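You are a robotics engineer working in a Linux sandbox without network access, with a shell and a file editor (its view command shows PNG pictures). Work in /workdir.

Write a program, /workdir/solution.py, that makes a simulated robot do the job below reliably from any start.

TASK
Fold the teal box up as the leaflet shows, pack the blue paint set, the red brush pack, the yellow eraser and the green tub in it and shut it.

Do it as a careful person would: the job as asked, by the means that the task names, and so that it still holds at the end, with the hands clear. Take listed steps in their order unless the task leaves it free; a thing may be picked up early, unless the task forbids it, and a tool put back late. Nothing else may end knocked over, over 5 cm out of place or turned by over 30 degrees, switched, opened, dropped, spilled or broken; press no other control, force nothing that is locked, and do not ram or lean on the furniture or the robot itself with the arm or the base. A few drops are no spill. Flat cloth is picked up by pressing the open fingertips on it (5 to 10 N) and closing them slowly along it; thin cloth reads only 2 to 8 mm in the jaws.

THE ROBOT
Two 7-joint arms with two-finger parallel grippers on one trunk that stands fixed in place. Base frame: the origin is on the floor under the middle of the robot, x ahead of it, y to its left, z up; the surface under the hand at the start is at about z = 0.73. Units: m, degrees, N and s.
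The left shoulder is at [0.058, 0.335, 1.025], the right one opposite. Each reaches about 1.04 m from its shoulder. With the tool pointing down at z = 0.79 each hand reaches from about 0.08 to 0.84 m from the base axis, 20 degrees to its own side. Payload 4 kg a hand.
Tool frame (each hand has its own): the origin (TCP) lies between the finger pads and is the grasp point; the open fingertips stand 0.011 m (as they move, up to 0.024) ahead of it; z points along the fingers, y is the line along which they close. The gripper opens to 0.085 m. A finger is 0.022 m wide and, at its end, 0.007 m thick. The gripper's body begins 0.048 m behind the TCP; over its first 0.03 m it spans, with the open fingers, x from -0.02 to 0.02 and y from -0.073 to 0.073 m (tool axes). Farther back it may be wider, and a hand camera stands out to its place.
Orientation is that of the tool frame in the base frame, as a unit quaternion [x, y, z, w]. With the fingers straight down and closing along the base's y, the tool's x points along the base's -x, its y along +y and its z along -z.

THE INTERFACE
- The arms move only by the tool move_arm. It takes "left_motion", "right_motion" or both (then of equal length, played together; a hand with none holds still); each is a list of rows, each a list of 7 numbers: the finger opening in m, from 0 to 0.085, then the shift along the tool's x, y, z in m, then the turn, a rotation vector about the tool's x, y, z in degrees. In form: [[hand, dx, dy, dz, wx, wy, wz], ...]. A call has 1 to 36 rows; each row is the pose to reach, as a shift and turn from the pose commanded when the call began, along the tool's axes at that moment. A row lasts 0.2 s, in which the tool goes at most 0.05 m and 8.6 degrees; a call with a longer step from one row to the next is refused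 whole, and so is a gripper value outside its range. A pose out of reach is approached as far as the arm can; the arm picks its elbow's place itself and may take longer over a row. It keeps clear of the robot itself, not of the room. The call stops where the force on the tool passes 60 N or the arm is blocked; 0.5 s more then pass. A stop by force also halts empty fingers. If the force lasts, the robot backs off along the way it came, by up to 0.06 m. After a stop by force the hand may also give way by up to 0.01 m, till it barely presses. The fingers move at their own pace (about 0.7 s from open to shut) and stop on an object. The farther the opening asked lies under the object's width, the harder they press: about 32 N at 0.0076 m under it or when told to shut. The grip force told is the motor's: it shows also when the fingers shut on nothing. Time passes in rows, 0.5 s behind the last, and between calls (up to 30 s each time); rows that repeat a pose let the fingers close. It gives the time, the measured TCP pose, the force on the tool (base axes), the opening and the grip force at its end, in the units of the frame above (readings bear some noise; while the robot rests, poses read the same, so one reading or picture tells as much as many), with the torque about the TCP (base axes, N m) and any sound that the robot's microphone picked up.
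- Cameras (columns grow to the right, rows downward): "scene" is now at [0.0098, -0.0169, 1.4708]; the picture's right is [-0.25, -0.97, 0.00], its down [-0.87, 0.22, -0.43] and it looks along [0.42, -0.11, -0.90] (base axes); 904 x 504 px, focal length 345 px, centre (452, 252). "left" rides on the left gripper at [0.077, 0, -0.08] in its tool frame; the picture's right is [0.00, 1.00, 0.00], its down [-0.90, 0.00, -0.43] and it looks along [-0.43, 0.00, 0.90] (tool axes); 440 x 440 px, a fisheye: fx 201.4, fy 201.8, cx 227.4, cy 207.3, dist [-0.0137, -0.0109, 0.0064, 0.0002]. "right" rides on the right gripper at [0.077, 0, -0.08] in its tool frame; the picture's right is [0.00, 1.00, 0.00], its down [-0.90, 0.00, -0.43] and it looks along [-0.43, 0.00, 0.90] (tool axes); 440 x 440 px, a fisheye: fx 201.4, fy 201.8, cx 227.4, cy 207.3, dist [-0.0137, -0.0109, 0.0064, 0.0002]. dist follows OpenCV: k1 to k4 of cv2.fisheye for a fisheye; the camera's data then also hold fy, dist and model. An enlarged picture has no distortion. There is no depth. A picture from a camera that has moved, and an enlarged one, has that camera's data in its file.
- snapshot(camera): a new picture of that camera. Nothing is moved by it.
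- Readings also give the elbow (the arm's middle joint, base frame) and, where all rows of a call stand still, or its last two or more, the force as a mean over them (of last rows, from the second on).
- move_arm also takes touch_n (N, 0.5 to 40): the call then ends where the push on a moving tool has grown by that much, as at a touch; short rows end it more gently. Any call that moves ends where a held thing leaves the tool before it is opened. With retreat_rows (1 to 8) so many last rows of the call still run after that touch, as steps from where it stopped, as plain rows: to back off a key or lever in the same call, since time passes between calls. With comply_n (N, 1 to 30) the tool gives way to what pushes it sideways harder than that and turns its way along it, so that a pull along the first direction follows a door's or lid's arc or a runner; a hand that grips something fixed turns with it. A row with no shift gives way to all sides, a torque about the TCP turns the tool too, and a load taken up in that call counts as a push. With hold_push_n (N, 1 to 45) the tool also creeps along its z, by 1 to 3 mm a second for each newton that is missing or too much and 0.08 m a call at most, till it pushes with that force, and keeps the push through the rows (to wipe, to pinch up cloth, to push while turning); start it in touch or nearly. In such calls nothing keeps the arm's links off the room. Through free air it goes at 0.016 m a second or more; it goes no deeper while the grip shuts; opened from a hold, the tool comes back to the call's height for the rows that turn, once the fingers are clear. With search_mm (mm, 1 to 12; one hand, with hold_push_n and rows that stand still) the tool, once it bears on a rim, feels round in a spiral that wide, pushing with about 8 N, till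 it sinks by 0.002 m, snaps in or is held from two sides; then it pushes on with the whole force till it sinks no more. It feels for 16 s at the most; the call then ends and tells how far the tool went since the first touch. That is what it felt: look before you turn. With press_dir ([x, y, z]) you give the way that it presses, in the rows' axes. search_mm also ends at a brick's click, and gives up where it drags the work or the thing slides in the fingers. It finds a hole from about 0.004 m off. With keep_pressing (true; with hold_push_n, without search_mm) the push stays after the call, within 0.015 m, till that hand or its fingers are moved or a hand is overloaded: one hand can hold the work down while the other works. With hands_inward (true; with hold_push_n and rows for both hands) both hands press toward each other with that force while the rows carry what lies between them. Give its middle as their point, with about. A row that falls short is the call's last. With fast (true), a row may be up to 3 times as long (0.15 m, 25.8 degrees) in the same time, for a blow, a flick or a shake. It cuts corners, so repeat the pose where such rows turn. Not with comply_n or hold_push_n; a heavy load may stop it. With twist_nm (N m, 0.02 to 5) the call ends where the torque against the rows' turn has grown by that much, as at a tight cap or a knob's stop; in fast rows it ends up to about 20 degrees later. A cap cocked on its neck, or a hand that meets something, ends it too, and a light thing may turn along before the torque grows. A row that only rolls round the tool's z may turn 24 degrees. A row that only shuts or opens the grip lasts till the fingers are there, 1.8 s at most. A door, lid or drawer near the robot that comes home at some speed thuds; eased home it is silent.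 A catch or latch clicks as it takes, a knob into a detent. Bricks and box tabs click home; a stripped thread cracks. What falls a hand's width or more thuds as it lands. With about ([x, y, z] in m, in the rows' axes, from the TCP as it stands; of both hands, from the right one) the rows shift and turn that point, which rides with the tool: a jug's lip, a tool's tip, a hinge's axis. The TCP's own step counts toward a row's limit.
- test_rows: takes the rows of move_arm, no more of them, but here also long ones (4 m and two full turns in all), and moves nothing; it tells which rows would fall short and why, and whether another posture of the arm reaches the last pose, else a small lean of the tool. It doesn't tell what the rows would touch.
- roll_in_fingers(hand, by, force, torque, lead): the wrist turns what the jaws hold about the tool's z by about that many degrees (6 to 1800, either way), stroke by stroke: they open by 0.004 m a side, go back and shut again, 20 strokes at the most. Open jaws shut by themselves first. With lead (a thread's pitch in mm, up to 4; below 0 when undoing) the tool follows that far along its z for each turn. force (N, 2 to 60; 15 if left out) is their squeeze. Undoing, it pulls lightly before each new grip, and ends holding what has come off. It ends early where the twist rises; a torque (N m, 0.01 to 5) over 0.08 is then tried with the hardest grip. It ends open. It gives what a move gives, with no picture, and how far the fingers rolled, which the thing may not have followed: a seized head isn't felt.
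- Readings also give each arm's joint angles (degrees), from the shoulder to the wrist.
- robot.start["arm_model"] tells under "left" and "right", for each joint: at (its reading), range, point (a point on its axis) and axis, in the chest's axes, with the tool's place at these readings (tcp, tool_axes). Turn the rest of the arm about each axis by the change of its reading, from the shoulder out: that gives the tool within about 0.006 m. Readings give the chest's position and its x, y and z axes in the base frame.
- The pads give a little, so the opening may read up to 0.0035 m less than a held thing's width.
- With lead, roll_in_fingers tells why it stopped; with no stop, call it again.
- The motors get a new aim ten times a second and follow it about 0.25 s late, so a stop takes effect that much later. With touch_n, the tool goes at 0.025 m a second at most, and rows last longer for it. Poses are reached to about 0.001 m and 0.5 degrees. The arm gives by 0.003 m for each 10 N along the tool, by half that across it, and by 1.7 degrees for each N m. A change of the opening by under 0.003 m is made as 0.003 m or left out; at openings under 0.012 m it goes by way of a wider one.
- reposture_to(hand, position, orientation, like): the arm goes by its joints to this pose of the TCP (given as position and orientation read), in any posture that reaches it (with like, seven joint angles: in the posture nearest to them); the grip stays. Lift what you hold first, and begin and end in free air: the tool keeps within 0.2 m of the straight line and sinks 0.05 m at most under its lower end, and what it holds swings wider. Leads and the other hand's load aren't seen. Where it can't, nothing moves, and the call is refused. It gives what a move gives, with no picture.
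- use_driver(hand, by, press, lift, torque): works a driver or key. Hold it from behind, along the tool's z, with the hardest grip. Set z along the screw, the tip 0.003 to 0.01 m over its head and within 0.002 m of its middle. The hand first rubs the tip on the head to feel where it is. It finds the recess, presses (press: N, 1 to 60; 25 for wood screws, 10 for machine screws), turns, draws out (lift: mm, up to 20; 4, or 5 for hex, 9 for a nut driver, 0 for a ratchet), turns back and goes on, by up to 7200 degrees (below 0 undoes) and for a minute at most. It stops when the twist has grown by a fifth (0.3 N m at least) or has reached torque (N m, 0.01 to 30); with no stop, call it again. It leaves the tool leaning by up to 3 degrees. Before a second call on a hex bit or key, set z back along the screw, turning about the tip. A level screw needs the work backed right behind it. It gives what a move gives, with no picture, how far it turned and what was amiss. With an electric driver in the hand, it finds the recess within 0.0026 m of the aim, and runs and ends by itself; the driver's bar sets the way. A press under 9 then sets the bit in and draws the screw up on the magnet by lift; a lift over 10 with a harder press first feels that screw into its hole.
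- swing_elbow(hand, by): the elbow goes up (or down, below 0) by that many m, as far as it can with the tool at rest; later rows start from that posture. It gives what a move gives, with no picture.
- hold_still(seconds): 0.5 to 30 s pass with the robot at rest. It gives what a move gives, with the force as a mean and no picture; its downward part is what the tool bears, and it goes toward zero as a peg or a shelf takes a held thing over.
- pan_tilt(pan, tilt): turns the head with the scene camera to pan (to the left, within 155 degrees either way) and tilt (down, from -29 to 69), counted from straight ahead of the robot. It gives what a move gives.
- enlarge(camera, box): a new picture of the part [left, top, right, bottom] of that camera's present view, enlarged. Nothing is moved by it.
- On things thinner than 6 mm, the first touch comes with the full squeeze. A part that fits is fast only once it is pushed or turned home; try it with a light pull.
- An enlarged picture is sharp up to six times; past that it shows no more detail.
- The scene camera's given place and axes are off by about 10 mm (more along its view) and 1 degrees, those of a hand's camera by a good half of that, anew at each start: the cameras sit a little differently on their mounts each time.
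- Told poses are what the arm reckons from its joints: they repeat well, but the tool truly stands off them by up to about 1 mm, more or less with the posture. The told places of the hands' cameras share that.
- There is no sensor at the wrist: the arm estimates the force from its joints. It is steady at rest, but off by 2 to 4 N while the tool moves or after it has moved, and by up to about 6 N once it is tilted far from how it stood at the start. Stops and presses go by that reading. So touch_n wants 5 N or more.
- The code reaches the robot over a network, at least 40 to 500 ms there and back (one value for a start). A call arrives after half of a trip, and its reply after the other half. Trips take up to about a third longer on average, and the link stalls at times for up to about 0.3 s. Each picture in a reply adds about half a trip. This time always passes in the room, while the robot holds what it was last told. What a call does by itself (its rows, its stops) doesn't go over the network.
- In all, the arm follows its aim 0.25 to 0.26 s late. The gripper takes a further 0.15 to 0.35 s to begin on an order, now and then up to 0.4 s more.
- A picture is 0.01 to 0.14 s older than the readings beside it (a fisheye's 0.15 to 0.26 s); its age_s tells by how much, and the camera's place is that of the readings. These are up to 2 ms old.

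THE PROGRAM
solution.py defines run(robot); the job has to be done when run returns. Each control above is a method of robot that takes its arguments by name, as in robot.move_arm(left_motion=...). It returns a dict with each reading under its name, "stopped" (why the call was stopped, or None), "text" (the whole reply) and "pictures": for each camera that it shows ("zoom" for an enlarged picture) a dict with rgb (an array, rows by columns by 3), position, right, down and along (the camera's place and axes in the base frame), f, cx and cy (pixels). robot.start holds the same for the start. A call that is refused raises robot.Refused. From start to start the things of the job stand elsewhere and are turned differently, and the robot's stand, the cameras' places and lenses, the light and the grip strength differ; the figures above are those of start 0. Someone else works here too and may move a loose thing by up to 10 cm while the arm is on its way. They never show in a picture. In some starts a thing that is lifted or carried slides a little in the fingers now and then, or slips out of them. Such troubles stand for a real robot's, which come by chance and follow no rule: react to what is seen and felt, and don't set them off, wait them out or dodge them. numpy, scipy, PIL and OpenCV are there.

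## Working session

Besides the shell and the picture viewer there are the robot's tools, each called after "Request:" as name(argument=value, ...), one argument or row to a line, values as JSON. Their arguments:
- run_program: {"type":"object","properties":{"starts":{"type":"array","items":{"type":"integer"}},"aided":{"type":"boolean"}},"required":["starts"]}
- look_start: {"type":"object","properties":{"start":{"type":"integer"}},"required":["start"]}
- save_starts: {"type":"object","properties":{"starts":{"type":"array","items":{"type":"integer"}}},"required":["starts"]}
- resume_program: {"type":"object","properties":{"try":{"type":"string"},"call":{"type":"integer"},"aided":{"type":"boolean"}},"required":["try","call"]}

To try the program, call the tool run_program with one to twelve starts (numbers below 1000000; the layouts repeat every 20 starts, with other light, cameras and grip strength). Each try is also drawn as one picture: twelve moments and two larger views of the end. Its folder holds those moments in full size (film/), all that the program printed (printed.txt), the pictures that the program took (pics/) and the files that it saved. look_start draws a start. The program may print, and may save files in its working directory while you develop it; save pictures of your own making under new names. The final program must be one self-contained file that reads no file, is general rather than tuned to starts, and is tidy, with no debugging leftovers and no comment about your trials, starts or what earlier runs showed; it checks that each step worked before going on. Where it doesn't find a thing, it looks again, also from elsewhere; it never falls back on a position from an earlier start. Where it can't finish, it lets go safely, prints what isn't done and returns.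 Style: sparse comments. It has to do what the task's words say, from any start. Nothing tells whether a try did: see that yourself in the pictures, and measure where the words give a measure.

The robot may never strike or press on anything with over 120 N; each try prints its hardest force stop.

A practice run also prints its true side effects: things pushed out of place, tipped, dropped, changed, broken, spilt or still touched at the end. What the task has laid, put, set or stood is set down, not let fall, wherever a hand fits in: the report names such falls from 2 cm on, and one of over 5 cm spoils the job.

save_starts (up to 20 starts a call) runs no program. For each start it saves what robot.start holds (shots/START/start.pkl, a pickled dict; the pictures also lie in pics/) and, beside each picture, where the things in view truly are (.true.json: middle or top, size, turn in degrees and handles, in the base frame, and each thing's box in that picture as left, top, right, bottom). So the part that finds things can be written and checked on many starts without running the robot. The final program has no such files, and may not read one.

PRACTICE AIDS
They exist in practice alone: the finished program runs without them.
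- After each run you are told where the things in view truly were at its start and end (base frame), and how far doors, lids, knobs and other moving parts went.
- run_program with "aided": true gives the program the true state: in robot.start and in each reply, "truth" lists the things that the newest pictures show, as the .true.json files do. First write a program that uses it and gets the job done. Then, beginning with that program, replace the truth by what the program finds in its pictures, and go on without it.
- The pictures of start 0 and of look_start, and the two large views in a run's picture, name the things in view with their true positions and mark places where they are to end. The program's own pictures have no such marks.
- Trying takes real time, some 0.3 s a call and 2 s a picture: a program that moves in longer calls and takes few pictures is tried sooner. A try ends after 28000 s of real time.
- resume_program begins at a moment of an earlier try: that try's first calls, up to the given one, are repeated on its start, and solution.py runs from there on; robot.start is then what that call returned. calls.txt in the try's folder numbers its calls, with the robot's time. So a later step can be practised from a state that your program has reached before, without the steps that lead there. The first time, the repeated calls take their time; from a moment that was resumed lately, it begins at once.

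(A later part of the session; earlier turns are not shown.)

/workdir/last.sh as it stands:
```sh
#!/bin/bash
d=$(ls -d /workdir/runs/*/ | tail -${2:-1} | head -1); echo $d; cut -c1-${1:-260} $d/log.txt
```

Request:
run_program(
  starts=[19],
  aided=true,
)

```text
start 19: the program ran to its end; ended at 146 s after 49 calls; force stops 0; side effects: starter box is still touched; picture: runs/015_start19/film.png
truly, at the start (base frame, m): teal box middle [0.52, -0.163, 0.731], turned -179.0 degrees; blue paint set middle [0.593, 0.257, 0.752], turned -56.0 degrees; teal box inside top [0.52, -0.165, 0.733], turned -179.0 degrees; red brush pack middle [0.665, 0.307, 0.751], turned -56.0 degrees; yellow eraser middle [0.489, 0.236, 0.751], turned -56.0 degrees; green tub middle [0.537, 0.167, 0.76], turned -56.0 degrees; teal box right side middle [0.412, -0.165, 0.731], turned to -0.0 degrees (shut 90.0, open 0.0); teal box right front ear middle [0.411, -0.053, 0.731], turned to -0.0 degrees (shut 90.0, open 0.0); starter goods board middle [0.583, 0.25, 0.736], turned -56.0 degrees; teal box front wall middle [0.518, -0.051, 0.731], turned to -0.0 degrees (shut 90.0, open 0.0); teal box wall top middle [0.517, -0.022, 0.731], turned to -0.0 degrees (shut 90.0, open 0.0); teal box inner wall middle [0.516, 0.006, 0.731], turned to -0.0 degrees (shut 90.0, open 0.0); teal box right back ear middle [0.415, -0.277, 0.731], turned to 0.0 degrees (shut 90.0, open 0.0); teal box back wall middle [0.522, -0.276, 0.731], turned to -0.0 degrees (shut 90.0, open 0.0); teal box left side middle [0.627, -0.161, 0.731], turned to -0.0 degrees (shut 90.0, open 0.0); teal box left front ear middle [0.625, -0.049, 0.731], turned to -0.0 degrees (shut 90.0, open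 0.0)
truly, at the end (base frame, m): teal box middle [0.527, -0.163, 0.732], turned -178.0 degrees; blue paint set middle [0.593, 0.257, 0.752], turned -56.0 degrees; teal box inside top [0.527, -0.164, 0.733], turned -178.0 degrees; red brush pack middle [0.665, 0.307, 0.751], turned -56.0 degrees; yellow eraser middle [0.489, 0.236, 0.751], turned -56.0 degrees; green tub middle [0.537, 0.167, 0.76], turned -56.0 degrees; teal box front wall middle [0.524, -0.051, 0.732], turned to 0.0 degrees (shut 90.0, open 0.0); teal box wall top middle [0.523, -0.022, 0.732], turned to -0.0 degrees (shut 90.0, open 0.0); teal box inner wall middle [0.522, 0.007, 0.732], turned to -0.0 degrees (shut 90.0, open 0.0); teal box left side middle [0.635, -0.159, 0.731], turned to -0.0 degrees (shut 90.0, open 0.0); teal box right front ear middle [0.417, -0.054, 0.733], turned to 0.0 degrees (shut 90.0, open 0.0); teal box left front ear middle [0.631, -0.047, 0.732], turned to 0.0 degrees (shut 90.0, open 0.0); teal box right side middle [0.42, -0.166, 0.733], turned to 4.3 degrees (shut 90.0, open 0.0); teal box back wall middle [0.531, -0.275, 0.731], turned to -0.0 degrees (shut 90.0, open 0.0); teal box left back ear middle [0.638, -0.271, 0.732], turned to 0.1 degrees (shut 90.0, open 0.0); teal box right back ear middle [0.424, -0.278, 0.733], turned to 0.0 degrees (shut 90.0, open 0.0)
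truly, parts that move: teal box right side turns from 90 (shut) to 0 (open) degrees: -0 at the start, -0 to 13.9 on the way, 4.3 at the end; teal box right front ear turns from 90 (shut) to 0 (open) degrees: -0 at the start, -0 to -0 on the way, 0 at the end; teal box front wall turns from 90 (shut) to 0 (open) degrees: -0 at the start, -0 to 0.1 on the way, 0 at the end; teal box wall top turns from 90 (shut) to 0 (open) degrees: -0 at the start, -0 to -0 on the way, -0 at the end; teal box inner wall turns from 90 (shut) to 0 (open) degrees: -0 at the start, -0 to -0 on the way, -0 at the end; teal box right back ear turns from 90 (shut) to 0 (open) degrees: 0 at the start, 0 to 0 on the way, 0 at the end; teal box back wall turns from 90 (shut) to 0 (open) degrees: -0 at the start, -0 to -0 on the way, -0 at the end; teal box left side turns from 90 (shut) to 0 (open) degrees: -0 at the start, -0 to -0 on the way, -0 at the end
```

```bash
cd /workdir; ./last.sh | sed 's/| box \[0, -\?[01], 1\] y0 t0//'
```

```text
/workdir/runs/015_start19/
pressL     t24 | L [2.1,60.5,8.5] e[2.1,0.2,12.0] F[-2.8,4.7,19.3] w62.5 | R [-100.4,-30.0,200.3] e[-0.3,0.1,0.2] F[0.2,-0.0,0.1] w62.5  
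press      t29 | R [-106.3,-30.7,0.0] e[0.9,-0.7,11.4] F[-3.9,-2.6,27.9] w69.5  
close      t30 | R [-104.8,-30.9,0.9] e[-1.7,-0.9,12.0] F[-7.7,-3.6,28.6] w56.3  
rock       t32 | R [-103.4,-30.7,5.0] e[-2.6,-0.6,7.1] F[-4.5,-3.9,9.4] w57.6 | box [2, 0, 1] y0 t0 Sn14
off        t33 | R [-98.9,-30.4,2.0] e[0.0,0.0,0.0] F[0.8,0.3,2.3] w50.4 | box [2, 0, 1] y0 t0 Sn5.2 STOP in row 1 (right hand): the held thing left the tool;
press      t36 | R [-105.4,-29.8,0.2] e[1.6,0.2,11.5] F[-4.4,-2.8,28.4] w69.5 | box [1, -1, 1] y0 t0 Sn5.0
close      t38 | R [-103.7,-29.7,1.0] e[-0.8,0.3,12.2] F[-8.7,-2.4,29.7] w55.7 | box [1, -1, 1] y0 t0 Sn4.9
rock       t41 | R [-99.7,-29.7,3.1] e[0.0,0.0,0.0] F[-0.4,-0.5,3.0] w50.4 | box [12, 0, 1] y1 t0 Sn4.3 STOP in row 9 (right hand): the held thing left the tool;
off        t42 | R [-104.8,-30.2,25.5] e[0.7,-0.1,-1.4] F[1.0,-0.9,-0.4] w71.3 | box [12, 0, 1] y1 t0 Sn4.3
ready      t44 | R [-94.6,-30.6,2.1] e[0.5,-0.5,-0.7] F[-0.8,-0.2,1.8] w85.1 | box [12, 0, 2] y1 t0 Sn4.3
arc        t46 | R [-80.0,-30.3,8.7] e[0.4,-0.3,-0.5] F[-1.0,0.1,-1.9] w85.1 | box [12, 0, 2] y1 t0 Sn4.3
arc        t48 | R [-56.8,-30.1,35.6] e[0.9,-0.1,-0.7] F[-0.7,0.6,-0.3] w85.1 | box [12, 0, 2] y1 t0 Sn4.3
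back       t50 | R [-88.5,-30.1,23.5] e[0.5,-0.1,-1.6] F[1.6,0.4,-1.2] w85.1 | box [12, 0, 2] y1 t0 Sn4.3
a90        t52 | R [-39.2,-29.6,29.2] e[1.1,0.4,-0.9] F[-1.0,-1.0,-1.5] w85.1 | box [12, 0, 2] y1 t0 Sn4.3
back       t53 | R [-75.0,-30.2,28.7] e[0.3,-0.2,-1.4] F[0.6,-0.5,-1.6] w85.1 | box [12, 0, 2] y1 t0 Sn4.3
wait       t59 | R [-74.8,-30.2,28.8] e[0.5,-0.2,-1.3] F[0.6,-0.5,-1.5] w85.1 | box [12, 0, 2] y1 t0 Sn4.3
a105       t61 | R [-31.3,-30.3,29.1] e[1.2,-0.3,-1.0] F[-2.3,-0.5,0.1] w85.1 | box [12, 0, 2] y1 t0 Sn4.3
back       t62 | R [-66.9,-29.8,28.8] e[0.6,0.2,-1.3] F[0.7,1.1,-0.5] w85.1 | box [12, 0, 2] y1 t0 Sn4.3
wait       t68 | R [-66.8,-29.8,28.9] e[0.7,0.2,-1.2] F[0.7,1.0,-0.5] w85.1 | box [12, 0, 2] y1 t0 Sn4.3
a120       t70 | R [-23.0,-29.8,29.3] e[0.5,0.2,-0.8] F[-1.3,0.2,-0.8] w85.1 | box [12, 0, 1] y1 t0 Sn4.3
back       t72 | R [-57.6,-29.9,29.9] e[0.9,0.1,-0.2] F[0.8,0.2,-1.9] w85.1 | box [12, 0, 2] y1 t0 Sn4.3
wait       t77 | R [-58.1,-30.4,29.2] e[0.4,-0.4,-0.9] F[0.8,0.4,-0.4] w85.1 | box [12, 0, 2] y1 t0 Sn4.3
a135       t79 | R [-10.3,-30.3,29.3] e[1.0,-0.3,-0.8] F[-0.0,-0.6,-0.7] w85.1 | box [12, 0, 2] y1 t0 Sn4.3
back       t81 | R [-45.5,-30.3,28.7] e[0.8,-0.3,-1.4] F[-0.3,-1.1,0.4] w85.1 | box [12, 0, 2] y1 t0 Sn4.3
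wait       t86 | R [-45.2,-30.2,28.7] e[1.1,-0.2,-1.4] F[-0.2,-1.0,0.3] w85.1 | box [12, 0, 2] y1 t0 Sn4.3
press      t92 | R [111.6,-29.9,1.3] e[4.5,0.1,13.4] F[-4.1,-1.8,21.1] w66.9 | box [12, 0, 1] y1 t0 Sn4.3
close      t93 | R [113.7,-29.9,1.8] e[10.0,0.0,14.2] F[3.5,-1.5,16.4] w49.5 | box [12, 0, 1] y1 t0 Sn4.3
rock       t96 | R [104.0,-29.5,-0.5] e[0.0,0.0,0.0] F[-1.5,0.5,1.3] w49.3 | box [13, 0, 1] y1 t0 Sn4.3 STOP in row 6 (right hand): the held thing left the tool;
off        t97 | R [107.8,-30.0,18.8] e[-1.1,0.0,-1.6] F[-3.8,-0.1,-1.9] w71.9 | box [13, 0, 1] y1 t0 Sn4.3
ready      t98 | R [94.7,-30.3,3.7] e[-0.4,-0.3,0.7] F[0.5,0.7,4.6] w85.6 | box [13, 0, 2] y1 t0 Sn4.3
arc        t101 | R [79.9,-30.1,13.4] e[-0.5,-0.1,-1.4] F[2.1,-0.4,-1.0] w84.7 | box [7, 0, 2] y1 t0 Sn4.3
arc        t103 | R [56.8,-30.7,39.9] e[-0.9,-0.7,-2.0] F[-0.6,0.0,-1.9] w84.7 | box [7, 0, 2] y1 t0 Sn4.3
back       t105 | R [87.8,-30.1,22.9] e[-1.2,-0.1,-2.0] F[-2.5,0.1,-1.0] w84.7 | box [7, 0, 2] y1 t0 Sn4.3
a125       t108 | R [19.0,-30.4,28.5] e[-1.0,-0.4,-1.4] F[0.5,1.0,-0.5] w84.7 | box [7, 0, 2] y1 t0 Sn4.3
back       t109 | R [54.0,-30.3,28.4] e[-1.0,-0.3,-1.5] F[-2.4,-0.1,-0.5] w84.7 | box [7, 0, 2] y1 t0 Sn4.3
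wait       t114 | R [53.7,-30.3,28.5] e[-1.3,-0.3,-1.4] F[-2.5,-0.2,-0.5] w84.7 | box [7, 0, 2] y1 t0 Sn4.3
wait       t146 | R [53.8,-30.4,78.1] e[-1.2,-0.4,-1.8] F[0.2,0.3,-1.2] w84.7 | box [7, 0, 2] y1 t0 Sn4.3
```

```bash
cd /workdir; cat dev/lib.py; echo ------; cat dev/dbg.py; echo ------; cat dev/e1.py; echo -----; cat dev/mk.sh last.sh sheet.py
```

```text
import numpy as np, cv2
from scipy.spatial.transform import Rotation as Rot

HANDS = ('left', 'right')
EX, EY, EZ = np.eye(3)


def unit(v):
    v = np.asarray(v, float)
    return v / np.linalg.norm(v)


def turn(axis, deg):
    return Rot.from_rotvec(unit(axis) * np.radians(deg)).as_matrix()


def tip_ahead(opening):
    s = (opening / 2 - 0.0055) / 0.0575
    return 0.011 + 0.0575 * (np.sqrt(1 - s * s) - 0.766)


def stance(cam, lean=0.0, toward=0.0):
    """Fingers down, camera at heading cam; the hand leans by lean toward heading toward."""
    x = turn(EZ, cam) @ EX
    R = np.column_stack([x, np.cross(-EZ, x), -EZ])
    return turn(turn(EZ, toward) @ EY, lean) @ R


class Pose:
    def __init__(self, p, R, w):
        self.p, self.R, self.w = np.array(p, float), R, w

    def moved(self, d=(0, 0, 0), w=None):
        return Pose(self.p + d, self.R, self.w if w is None else w)


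def blend(a, b, t):
    r = Rot.from_matrix(a.R.T @ b.R).as_rotvec()
    return Pose(a.p + (b.p - a.p) * t, a.R @ Rot.from_rotvec(r * t).as_matrix(), b.w)


class Rig:
    def __init__(self, robot):
        self.robot = robot
        self.last = robot.start
        self.cmd = {h: self.measured(h) for h in HANDS}
        for h in HANDS:
            w = self.cmd[h].w
            self.cmd[h].w = 0.085 if w > 0.083 else 0.0 if w < 0.003 else w

    def measured(self, h):
        r = self.last
        return Pose(r[h + '_position'], Rot.from_quat(r[h + '_orientation']).as_matrix(), r[h + '_grip_width'])

    def force(self, h):
        return np.array(self.last[h + '_wrist_force'])

    def resync(self, h, pressing=False):
        m = self.measured(h)
        if pressing:
            m.p = m.p - m.R @ (m.R.T @ self.force(h) * [1.5e-4, 1.5e-4, 3e-4])
        self.cmd[h] = Pose(m.p, m.R, self.cmd[h].w)

    def go(self, left=None, right=None, step=0.03, deg=8.0, **kw):
        paths = {h: (p if isinstance(p, list) else [p]) for h, p in zip(HANDS, (left, right)) if p is not None}
        n = max(map(len, paths.values()))
        rows = {h: [] for h in paths}
        at = {h: self.cmd[h] for h in paths}
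        for i in range(n):
            to = {h: p[min(i, len(p) - 1)] for h, p in paths.items()}
            k = 1
            for h in paths:
                ang = np.degrees(Rot.from_matrix(at[h].R.T @ to[h].R).magnitude())
                k = max(k, int(np.ceil(np.linalg.norm(to[h].p - at[h].p) / step - 1e-6)), int(np.ceil(ang / deg - 1e-6)))
            for h in paths:
                rows[h] += [blend(at[h], to[h], (j + 1) / k) for j in range(k)]
            at = to
        total = len(next(iter(rows.values())))
        for i in range(0, total, 36):
            args = {}
            for h in paths:
                c = self.cmd[h]
                args[h + '_motion'] = [[float(np.clip(q.w, 0, 0.085)), *map(float, c.R.T @ (q.p - c.p)),
                                        *map(float, Rot.from_matrix(c.R.T @ q.R).as_rotvec(degrees=True))]
                                       for q in rows[h][i:i + 36]]
            self.last = self.robot.move_arm(**args, **kw)
            for h in paths:
                self.cmd[h] = rows[h][i:i + 36][-1]
            if self.last['stopped'] or 'hold_push_n' in kw:
                for h in paths:
                    self.resync(h, 'hold_push_n' in kw)
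                if self.last['stopped']:
                    return False
        return True

    def roll(self, **by):
        """Rolls the tools about their z by so many degrees."""
        n = int(np.ceil(max(map(abs, by.values())) / 20))
        self.last = self.robot.move_arm(**{h + '_motion': [[self.cmd[h].w, 0, 0, 0, 0, 0, a * (i + 1) / n] for i in range(n)]
                                           for h, a in by.items()})
        for h, a in by.items():
            c = self.cmd[h]
            self.cmd[h] = Pose(c.p, c.R @ turn(EZ, a), c.w)

    def jump(self, h, pose, like=None):
        kw = {} if like is None else {'like': [float(v) for v in like]}
        self.last = self.robot.reposture_to(hand=h, position=pose.p.tolist(), orientation=Rot.from_matrix(pose.R).as_quat().tolist(), **kw)
        self.resync(h)


class Frame:
    def __init__(self, o, yaw):
        self.o, self.yaw, self.R = np.array(o, float), yaw, turn(EZ, yaw)

    def world(self, mm):
        return self.o + self.R @ np.asarray(mm, float) / 1000

    def local(self, p):
        return (np.asarray(p) - self.o) @ self.R * 1000

    def tip(self, mm, R, w=0.0, at=(0, 0, 0)):
        """Pose with the point at (tool axes, mm, from the middle of the fingertips) at mm."""
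        Rw = self.R @ R
        return Pose(self.world(mm) - Rw @ (np.array(at) / 1000 + EZ * tip_ahead(w)), Rw, w)
------


SHORT = {'right side': 'Sn', 'left side': 'Sf', 'right front ear': 'EFn', 'left front ear': 'EFf', 'right back ear': 'EBn', 'left back ear': 'EBf',
         'front wall': 'F', 'wall top': 'T', 'inner wall': 'I', 'back wall': 'B', 'lid': 'L', 'lid flap': 'P', 'right lid wing': 'Wn', 'left lid wing': 'Wf'}


def note(*a):
    with open('log.txt', 'a') as f: print(*a, file=f)


def true_frame(r, old=None):
    for t in r.get('truth') or []:
        if t['name'] == 'teal box':
            return Frame([t['centre'][0], t['centre'][1], 0.73], t['yaw'] + 180)
    return old


def log(g, B, tag='', hands=HANDS):
    r = g.last
    s = '%-10s t%.0f' % (tag, r['clock'])
    for h in hands:
        m = g.measured(h)
        tip = B.local(m.p + m.R[:, 2] * tip_ahead(m.w))
        s += ' | %s %s e%s F%s w%.1f' % (h[0].upper(), np.round(tip, 1).tolist(), np.round(B.local(m.p) - B.local(g.cmd[h].p), 1).tolist(), np.round(g.force(h) @ B.R, 1).tolist(), m.w * 1000)
    s = s.replace(', ', ',')
    for t in r.get('truth') or []:
        if t['name'] == 'teal box':
            s += ' | box %s y%.0f t%.0f' % (np.round(B.local(t['centre'])).astype(int).tolist(), (t['yaw'] - B.yaw) % 360 - 180, t['tilt'])
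    A = {SHORT[t['name'][9:]]: t['now'] for t in r.get('truth') or [] if 'now' in t}
    s += ' ' + ' '.join(('%s%.1f' if abs(A[k]) < 10 else '%s%.0f') % (k, A[k]) for k in SHORT.values() if k in A and abs(A[k]) > 0.25)
    if r['stopped']: s += ' STOP ' + str(r['stopped'])[8:60]
    extra = [l for l in r['text'].split('\n') if l.split(':')[0] not in r and not l.startswith('stopped') and 'times; it has' not in l]
    if r.get('sound'): extra.append(str(r['sound']))
    note(s, *extra)


def zoom(g, B, c=(0, 0, 20), half=0.22):
    cam = g.robot.start['pictures'].get('scene') or g.robot.snapshot(camera='scene')['pictures']['scene']
    d = B.world(c) - cam['position']; z = d @ cam['along']
    u, v = d @ cam['right'] / z * cam['f'] + cam['cx'], d @ cam['down'] / z * cam['f'] + cam['cy']
    k = half / z * cam['f']
    return g.robot.enlarge(camera='scene', box=[int(max(0, u - k)), int(max(0, v - k * .56)), int(min(904, u + k)), int(min(504, v + k * .56))])
------


def facing(R, d):
    return np.sign(R[:, 1] @ d)


def peel(g, B, h, hinge, out, L, cam, top, a0=0.0):
    """One pinch stroke: inner finger on the crease, outer pad on the flap's edge, hand rocks inward."""
    hinge, out = np.array(hinge, float), np.array(out, float)
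    R0 = stance(cam); axis = np.cross(out, EZ); sg = facing(R0, -out)
    def P(d, z, lean, w):
        return B.tip(hinge - out * d + EZ * z, turn(axis, lean) @ R0, w / 1000, [0, sg * w / 2, 0])
    span = L * np.cos(np.radians(a0 + 2)) + 6
    w0, w1 = span + 6, span - 10
    g.go(**{h: [P(6, 70, -2, w0), P(6, 9, -2, w0)]} if a0 == 0 else {h: P(6, 9, -2, w0)})
    g.go(**{h: P(6, -12, -2, w0)}, step=0.004); log(g, B, 'press', (h,))
    g.go(**{h: [P(2, -12, -2, w1)] * 4}); log(g, B, 'close', (h,))
    ok = g.go(**{h: P(2, -12, top, w1)}, deg=4); log(g, B, 'rock', (h,))
    g.go(**{h: [P(2, 2, top, w1), P(6, 8, top, w0 + 8), P(6, 8, top, w0 + 8)]}, step=0.008); log(g, B, 'off', (h,))
    return P


def run(robot):
    g = Rig(robot); B = true_frame(robot.start); R_ = ('right',)
    RL = stance(90, 35, 90)
    H = lambda y, z: B.tip([0, y, z], RL, 0.06)
    g.go(left=g.cmd['left'].moved(w=0.06), right=g.cmd['right'].moved((0, -0.1, 0), w=0.062))
    g.jump('left', H(150, 200), [0, 40, 0, 90, 0, 60, -100])
    g.jump('right', B.tip([-100, -30, 200], stance(-90), .062), [0, 40, 0, 90, 0, 60, -100])
    g.go(left=[H(60, 60), H(60, 14)])
    g.go(left=H(60, -4), step=0.004); log(g, B, 'pressL')
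    zoom(g, B)
    for s in (-1, 1):
        out = s * EX; hinge = np.array([s * 81.5, -30, 0])
        peel(g, B, 'right', hinge, out, 51.2, -90, 20)
        if s < 0: peel(g, B, 'right', hinge, out, 51.2, -90, 32, 4)
        R0 = stance(-90); sg = facing(R0, out); w = 0.085
        def Q(d, z, lean=0): return B.tip(hinge + out * d + EZ * z, turn(np.cross(out, EZ), lean) @ R0, w, [0, sg * w * 500, 0])
        g.go(right=[Q(58, 20), Q(56, 0.5, -3)]); log(g, B, 'ready', R_)
        a0 = 12 if s < 0 else 5
        path = [Q(44 * np.cos(np.radians(a)), 0.5 + 48 * (np.sin(np.radians(a)) - np.sin(np.radians(a0))), -3) for a in (a0, 20, 28, 35, 45, 55, 65)]
        g.go(right=path[:2], step=0.004); log(g, B, 'arc', R_)
        g.go(right=path[2:], step=0.005); log(g, B, 'arc', R_)
        g.go(right=Q(50, 25), step=0.01); log(g, B, 'back', R_)
        for a in ((90, 105, 120, 135) if s < 0 else (125,)):
            d = 29 / np.tan(np.radians(a)) + 1.3
            g.go(right=Q(d, 30), step=0.006); log(g, B, 'a%d' % a, R_)
            g.go(right=Q(d + 35, 30), step=0.01); log(g, B, 'back', R_)
            g.last = robot.hold_still(seconds=5); log(g, B, 'wait', R_)
        zoom(g, B)
        g.go(right=Q(d + 35, 80))
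    g.last = robot.hold_still(seconds=30); log(g, B, 'wait', R_)
-----
#!/bin/bash
cd /workdir/dev; cat lib.py dbg.py "$@" > ../solution.py; python3 -m py_compile ../solution.py
#!/bin/bash
d=$(ls -d /workdir/runs/*/ | tail -${2:-1} | head -1); echo $d; cut -c1-${1:-260} $d/log.txt
import cv2,glob,sys,numpy as np
# usage: sheet.py pattern [cols] [scale] [run index from the end] [slice]
pat=sys.argv[1]; cols=int(sys.argv[2]) if len(sys.argv)>2 else 2; sc=float(sys.argv[3]) if len(sys.argv)>3 else 0.7
k=sys.argv[4] if len(sys.argv)>4 else '1'
d=sorted(glob.glob('/workdir/runs/*/'),key=lambda s:int(s.split('/')[-2].split('_')[0]))[-int(k)] if k.isdigit() and len(k)<3 else glob.glob('/workdir/runs/'+k+'*/')[0]
f=sorted(glob.glob(d+pat))
if len(sys.argv)>5: f=eval('f['+sys.argv[5]+']') if ':' in sys.argv[5] else [f[int(i)] for i in sys.argv[5].split(',')]
ims=[]
for p in f:
    im=cv2.imread(p); im=cv2.resize(im,None,fx=sc,fy=sc,interpolation=cv2.INTER_AREA)
    cv2.putText(im,p.split('/')[-1][:-4],(4,14),0,.5,(0,0,255),1); ims.append(im)
H=max(i.shape[0] for i in ims); W=max(i.shape[1] for i in ims)
o=np.zeros((H*((len(ims)+cols-1)//cols),W*cols,3),np.uint8)
for i,im in enumerate(ims): o[i//cols*H:i//cols*H+im.shape[0],i%cols*W:i%cols*W+im.shape[1]]=im
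cv2.imwrite('/workdir/tmp/a.png',o); print(d,len(ims),o.shape)
```

View /workdir/runs/003_start19/pics/008_zoom.png

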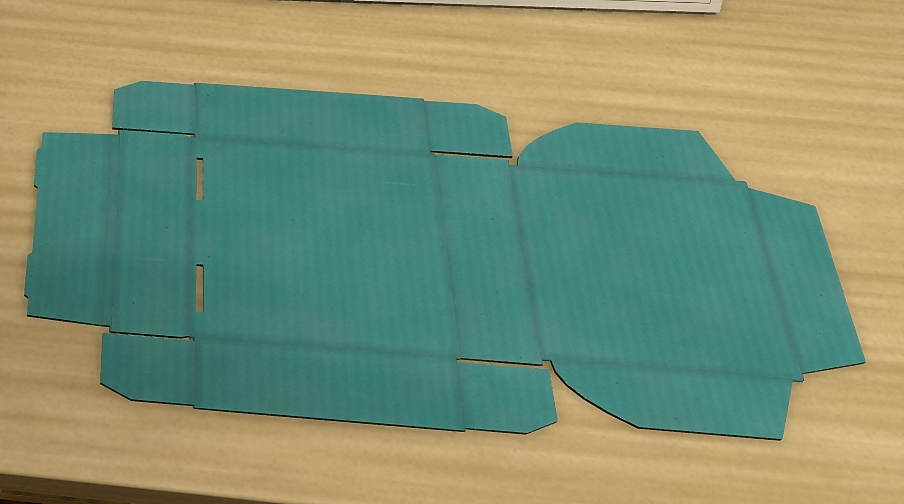

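```bash
cd /workdir; ls runs runs/003_start19/pics runs/001*/pics runs/002*/pics tmp | head -150; ./last.sh 230
```

```text
runs:
002_start19
003_start19
004_start19
005_start19
006_start19
007_start19
008_start19
009_start19
010_start19
011_start19
012_start19
013_start19
014_start19
015_start19

runs/002_start19/pics:
000_left.json
000_left.png
000_right.json
000_right.png
000_scene.json
000_scene.png
002_zoom.json
002_zoom.png
003_zoom.json
003_zoom.png
004_zoom.json
004_zoom.png
005_zoom.json
005_zoom.png
006_zoom.json
006_zoom.png
007_zoom.json
007_zoom.png
008_zoom.json
008_zoom.png
009_zoom.json
009_zoom.png
010_zoom.json
010_zoom.png
011_zoom.json
011_zoom.png
012_zoom.json
012_zoom.png
013_zoom.json
013_zoom.png
014_scene.json
014_scene.png
015_zoom.json
015_zoom.png

runs/003_start19/pics:
000_left.json
000_left.png
000_right.json
000_right.png
000_scene.json
000_scene.png
002_zoom.json
002_zoom.png
003_zoom.json
003_zoom.png
004_zoom.json
004_zoom.png
005_zoom.json
005_zoom.png
006_zoom.json
006_zoom.png
007_zoom.json
007_zoom.png
008_zoom.json
008_zoom.png
009_zoom.json
009_zoom.png
010_zoom.json
010_zoom.png
012_zoom.json
012_zoom.png

tmp:
a.png
m0.png
m1.png
ortho.png
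/workdir/runs/015_start19/
pressL     t24 | L [2.1,60.5,8.5] e[2.1,0.2,12.0] F[-2.8,4.7,19.3] w62.5 | R [-100.4,-30.0,200.3] e[-0.3,0.1,0.2] F[0.2,-0.0,0.1] w62.5 | box [0, -1, 1] y0 t0 
press      t29 | R [-106.3,-30.7,0.0] e[0.9,-0.7,11.4] F[-3.9,-2.6,27.9] w69.5 | box [0, -1, 1] y0 t0 
close      t30 | R [-104.8,-30.9,0.9] e[-1.7,-0.9,12.0] F[-7.7,-3.6,28.6] w56.3 | box [0, -1, 1] y0 t0 
rock       t32 | R [-103.4,-30.7,5.0] e[-2.6,-0.6,7.1] F[-4.5,-3.9,9.4] w57.6 | box [2, 0, 1] y0 t0 Sn14
off        t33 | R [-98.9,-30.4,2.0] e[0.0,0.0,0.0] F[0.8,0.3,2.3] w50.4 | box [2, 0, 1] y0 t0 Sn5.2 STOP in row 1 (right hand): the held thing left the tool;
press      t36 | R [-105.4,-29.8,0.2] e[1.6,0.2,11.5] F[-4.4,-2.8,28.4] w69.5 | box [1, -1, 1] y0 t0 Sn5.0
close      t38 | R [-103.7,-29.7,1.0] e[-0.8,0.3,12.2] F[-8.7,-2.4,29.7] w55.7 | box [1, -1, 1] y0 t0 Sn4.9
rock       t41 | R [-99.7,-29.7,3.1] e[0.0,0.0,0.0] F[-0.4,-0.5,3.0] w50.4 | box [12, 0, 1] y1 t0 Sn4.3 STOP in row 9 (right hand): the held thing left the tool;
off        t42 | R [-104.8,-30.2,25.5] e[0.7,-0.1,-1.4] F[1.0,-0.9,-0.4] w71.3 | box [12, 0, 1] y1 t0 Sn4.3
ready      t44 | R [-94.6,-30.6,2.1] e[0.5,-0.5,-0.7] F[-0.8,-0.2,1.8] w85.1 | box [12, 0, 2] y1 t0 Sn4.3
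arc        t46 | R [-80.0,-30.3,8.7] e[0.4,-0.3,-0.5] F[-1.0,0.1,-1.9] w85.1 | box [12, 0, 2] y1 t0 Sn4.3
arc        t48 | R [-56.8,-30.1,35.6] e[0.9,-0.1,-0.7] F[-0.7,0.6,-0.3] w85.1 | box [12, 0, 2] y1 t0 Sn4.3
back       t50 | R [-88.5,-30.1,23.5] e[0.5,-0.1,-1.6] F[1.6,0.4,-1.2] w85.1 | box [12, 0, 2] y1 t0 Sn4.3
a90        t52 | R [-39.2,-29.6,29.2] e[1.1,0.4,-0.9] F[-1.0,-1.0,-1.5] w85.1 | box [12, 0, 2] y1 t0 Sn4.3
back       t53 | R [-75.0,-30.2,28.7] e[0.3,-0.2,-1.4] F[0.6,-0.5,-1.6] w85.1 | box [12, 0, 2] y1 t0 Sn4.3
wait       t59 | R [-74.8,-30.2,28.8] e[0.5,-0.2,-1.3] F[0.6,-0.5,-1.5] w85.1 | box [12, 0, 2] y1 t0 Sn4.3
a105       t61 | R [-31.3,-30.3,29.1] e[1.2,-0.3,-1.0] F[-2.3,-0.5,0.1] w85.1 | box [12, 0, 2] y1 t0 Sn4.3
back       t62 | R [-66.9,-29.8,28.8] e[0.6,0.2,-1.3] F[0.7,1.1,-0.5] w85.1 | box [12, 0, 2] y1 t0 Sn4.3
wait       t68 | R [-66.8,-29.8,28.9] e[0.7,0.2,-1.2] F[0.7,1.0,-0.5] w85.1 | box [12, 0, 2] y1 t0 Sn4.3
a120       t70 | R [-23.0,-29.8,29.3] e[0.5,0.2,-0.8] F[-1.3,0.2,-0.8] w85.1 | box [12, 0, 1] y1 t0 Sn4.3
back       t72 | R [-57.6,-29.9,29.9] e[0.9,0.1,-0.2] F[0.8,0.2,-1.9] w85.1 | box [12, 0, 2] y1 t0 Sn4.3
wait       t77 | R [-58.1,-30.4,29.2] e[0.4,-0.4,-0.9] F[0.8,0.4,-0.4] w85.1 | box [12, 0, 2] y1 t0 Sn4.3
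a135       t79 | R [-10.3,-30.3,29.3] e[1.0,-0.3,-0.8] F[-0.0,-0.6,-0.7] w85.1 | box [12, 0, 2] y1 t0 Sn4.3
back       t81 | R [-45.5,-30.3,28.7] e[0.8,-0.3,-1.4] F[-0.3,-1.1,0.4] w85.1 | box [12, 0, 2] y1 t0 Sn4.3
wait       t86 | R [-45.2,-30.2,28.7] e[1.1,-0.2,-1.4] F[-0.2,-1.0,0.3] w85.1 | box [12, 0, 2] y1 t0 Sn4.3
press      t92 | R [111.6,-29.9,1.3] e[4.5,0.1,13.4] F[-4.1,-1.8,21.1] w66.9 | box [12, 0, 1] y1 t0 Sn4.3
close      t93 | R [113.7,-29.9,1.8] e[10.0,0.0,14.2] F[3.5,-1.5,16.4] w49.5 | box [12, 0, 1] y1 t0 Sn4.3
rock       t96 | R [104.0,-29.5,-0.5] e[0.0,0.0,0.0] F[-1.5,0.5,1.3] w49.3 | box [13, 0, 1] y1 t0 Sn4.3 STOP in row 6 (right hand): the held thing left the tool;
off        t97 | R [107.8,-30.0,18.8] e[-1.1,0.0,-1.6] F[-3.8,-0.1,-1.9] w71.9 | box [13, 0, 1] y1 t0 Sn4.3
ready      t98 | R [94.7,-30.3,3.7] e[-0.4,-0.3,0.7] F[0.5,0.7,4.6] w85.6 | box [13, 0, 2] y1 t0 Sn4.3
arc        t101 | R [79.9,-30.1,13.4] e[-0.5,-0.1,-1.4] F[2.1,-0.4,-1.0] w84.7 | box [7, 0, 2] y1 t0 Sn4.3
arc        t103 | R [56.8,-30.7,39.9] e[-0.9,-0.7,-2.0] F[-0.6,0.0,-1.9] w84.7 | box [7, 0, 2] y1 t0 Sn4.3
back       t105 | R [87.8,-30.1,22.9] e[-1.2,-0.1,-2.0] F[-2.5,0.1,-1.0] w84.7 | box [7, 0, 2] y1 t0 Sn4.3
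a125       t108 | R [19.0,-30.4,28.5] e[-1.0,-0.4,-1.4] F[0.5,1.0,-0.5] w84.7 | box [7, 0, 2] y1 t0 Sn4.3
back       t109 | R [54.0,-30.3,28.4] e[-1.0,-0.3,-1.5] F[-2.4,-0.1,-0.5] w84.7 | box [7, 0, 2] y1 t0 Sn4.3
wait       t114 | R [53.7,-30.3,28.5] e[-1.3,-0.3,-1.4] F[-2.5,-0.2,-0.5] w84.7 | box [7, 0, 2] y1 t0 Sn4.3
wait       t146 | R [53.8,-30.4,78.1] e[-1.2,-0.4,-1.8] F[0.2,0.3,-1.2] w84.7 | box [7, 0, 2] y1 t0 Sn4.3ls: cannot access 'runs/001*/pics': No such file or directory
```

View /workdir/start0/pics/000_scene.png

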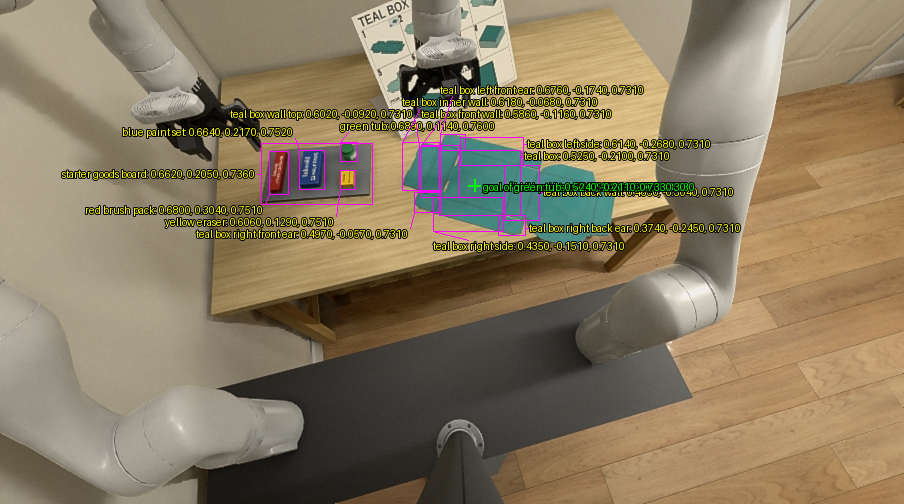

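```bash
cd /workdir; python3 sheet.py 'pics/*zoom.png' 3 0.4 003; python3 - <<'E'
import json,glob
for f in sorted(glob.glob('/workdir/shots/19/pics/*scene*.true.json')):
    for t in json.load(open(f)) if isinstance(json.load(open(f)),list) else json.load(open(f)).get('things',[]): print(t)
E
```

```text
/workdir/runs/003_start19/ 10 (808, 1086, 3)
{'name': 'teal box', 'centre': [0.52, -0.163, 0.731], 'size': [0.163, 0.173, 0.003], 'yaw': -179.0, 'tilt': 0, 'foot_top_z': [0.73, 0.733], 'box': [519, 237, 603, 306]}
{'name': 'blue paint set', 'centre': [0.593, 0.257, 0.752], 'size': [0.112, 0.052, 0.021], 'yaw': -56.0, 'tilt': 0, 'foot_top_z': [0.742, 0.763], 'box': [351, 204, 404, 240]}
{'name': 'teal box inside', 'top': [0.52, -0.165, 0.733], 'size': [0.136, 0.136], 'yaw': -179.0}
{'name': 'red brush pack', 'centre': [0.665, 0.307, 0.751], 'size': [0.128, 0.026, 0.018], 'yaw': -56.0, 'tilt': 0, 'foot_top_z': [0.742, 0.76], 'box': [337, 183, 391, 213]}
{'name': 'yellow eraser', 'centre': [0.489, 0.236, 0.751], 'size': [0.044, 0.034, 0.018], 'yaw': -56.0, 'tilt': 0, 'foot_top_z': [0.742, 0.76], 'box': [364, 248, 389, 270]}
{'name': 'green tub', 'centre': [0.537, 0.167, 0.76], 'size': [0.036, 0.036, 0.037], 'yaw': -56.0, 'tilt': 0, 'foot_top_z': [0.742, 0.779], 'box': [402, 231, 419, 253]}
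{'name': 'teal box right side', 'centre': [0.412, -0.165, 0.731], 'moves': 'turns', 'axis': [-0.02, 1.0, 0.0], 'pivot': [0.438, -0.165, 0.731], 'now': -0.0, 'shut_open': [90.0, 0.0], 'box': [520, 299, 604, 328]}
{'name': 'teal box right front ear', 'centre': [0.411, -0.053, 0.731], 'handles': [[0.414, -0.03, 0.731]], 'moves': 'turns', 'axis': [1.0, 0.02, 0.0], 'pivot': [0.41, -0.082, 0.731], 'now': -0.0, 'shut_open': [90.0, 0.0], 'box': [491, 298, 520, 320]}
{'name': 'starter goods board', 'centre': [0.583, 0.25, 0.736], 'size': [0.17, 0.28, 0.012], 'yaw': -56.0, 'tilt': 0, 'foot_top_z': [0.73, 0.742], 'box': [327, 179, 439, 290]}
{'name': 'teal box front wall', 'centre': [0.518, -0.051, 0.731], 'moves': 'turns', 'axis': [1.0, 0.02, 0.0], 'pivot': [0.518, -0.077, 0.731], 'now': -0.0, 'shut_open': [90.0, 0.0], 'box': [494, 235, 519, 299]}
{'name': 'teal box wall top', 'centre': [0.517, -0.022, 0.731], 'moves': 'turns', 'axis': [1.0, 0.02, 0.0], 'pivot': [0.517, -0.026, 0.731], 'now': -0.0, 'shut_open': [90.0, 0.0], 'box': [491, 236, 497, 296]}
{'name': 'teal box inner wall', 'centre': [0.516, 0.006, 0.731], 'handles': [[0.516, 0.023, 0.731]], 'moves': 'turns', 'axis': [1.0, 0.02, 0.0], 'pivot': [0.517, -0.019, 0.731], 'now': -0.0, 'shut_open': [90.0, 0.0], 'box': [467, 235, 494, 295]}
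{'name': 'teal box right back ear', 'centre': [0.415, -0.277, 0.731], 'handles': [[0.419, -0.299, 0.731]], 'moves': 'turns', 'axis': [-1.0, -0.02, 0.0], 'pivot': [0.413, -0.249, 0.731], 'now': 0.0, 'shut_open': [90.0, 0.0], 'box': [601, 307, 633, 329]}
{'name': 'teal box back wall', 'centre': [0.522, -0.276, 0.731], 'moves': 'turns', 'axis': [-1.0, -0.02, 0.0], 'pivot': [0.521, -0.25, 0.731], 'now': -0.0, 'shut_open': [90.0, 0.0], 'box': [595, 242, 628, 308]}
{'name': 'teal box left side', 'centre': [0.627, -0.161, 0.731], 'moves': 'turns', 'axis': [0.02, -1.0, 0.0], 'pivot': [0.601, -0.162, 0.731], 'now': -0.0, 'shut_open': [90.0, 0.0], 'box': [520, 220, 593, 242]}
{'name': 'teal box left front ear', 'centre': [0.625, -0.049, 0.731], 'handles': [[0.614, -0.026, 0.731]], 'moves': 'turns', 'axis': [1.0, 0.02, 0.0], 'pivot': [0.626, -0.078, 0.731], 'now': -0.0, 'shut_open': [90.0, 0.0], 'box': [495, 219, 521, 236]}
```

View /workdir/tmp/a.png

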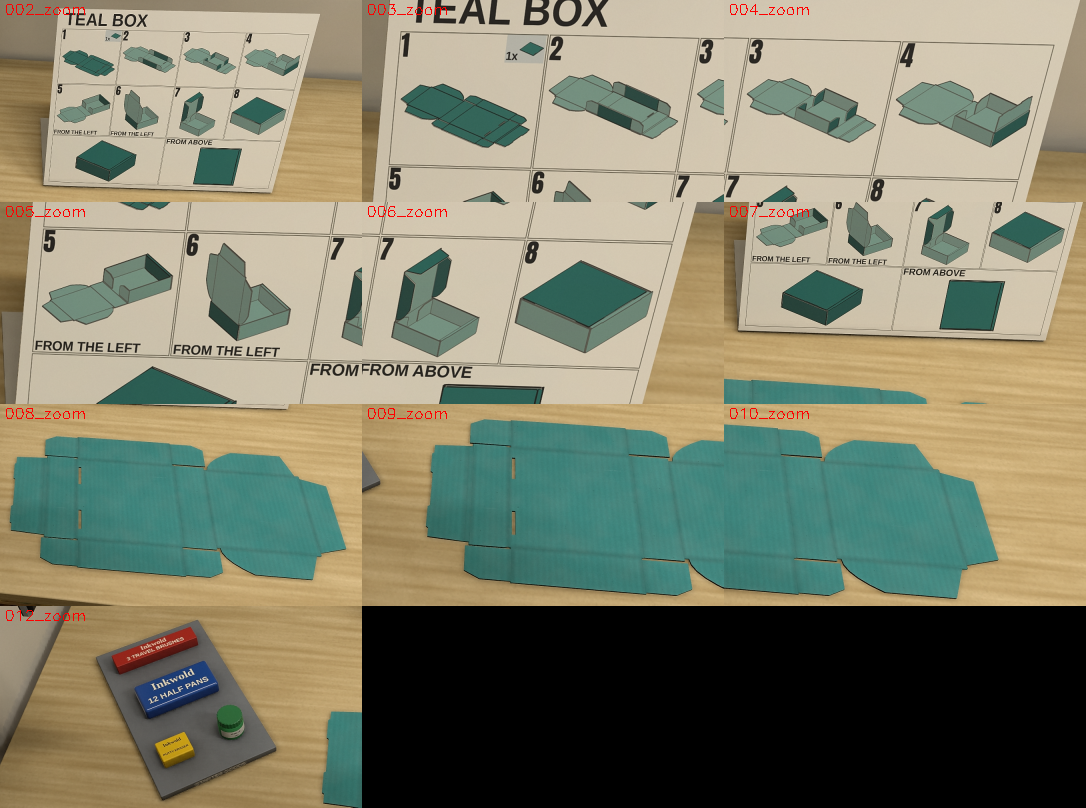

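```bash
cd /workdir; ls runs/015_start19 runs/015_start19/film runs/015_start19/pics | head -50; python3 sheet.py 'pics/*zoom.png' 2 0.8 015
```

```text
runs/015_start19:
calls.txt
film
film.png
log.txt
pics
printed.txt
solution.py

runs/015_start19/film:
00_0s.png
01_20s.png
02_26s.png
03_38s.png
04_50s.png
05_59s.png
06_77s.png
07_86s.png
08_97s.png
09_109s.png
10_116s.png
11_146s.png

runs/015_start19/pics:
000_left.json
000_left.png
000_right.json
000_right.png
000_scene.json
000_scene.png
008_zoom.json
008_zoom.png
044_zoom.json
044_zoom.png
062_zoom.json
062_zoom.png
/workdir/runs/015_start19/ 3 (806, 1446, 3)
```

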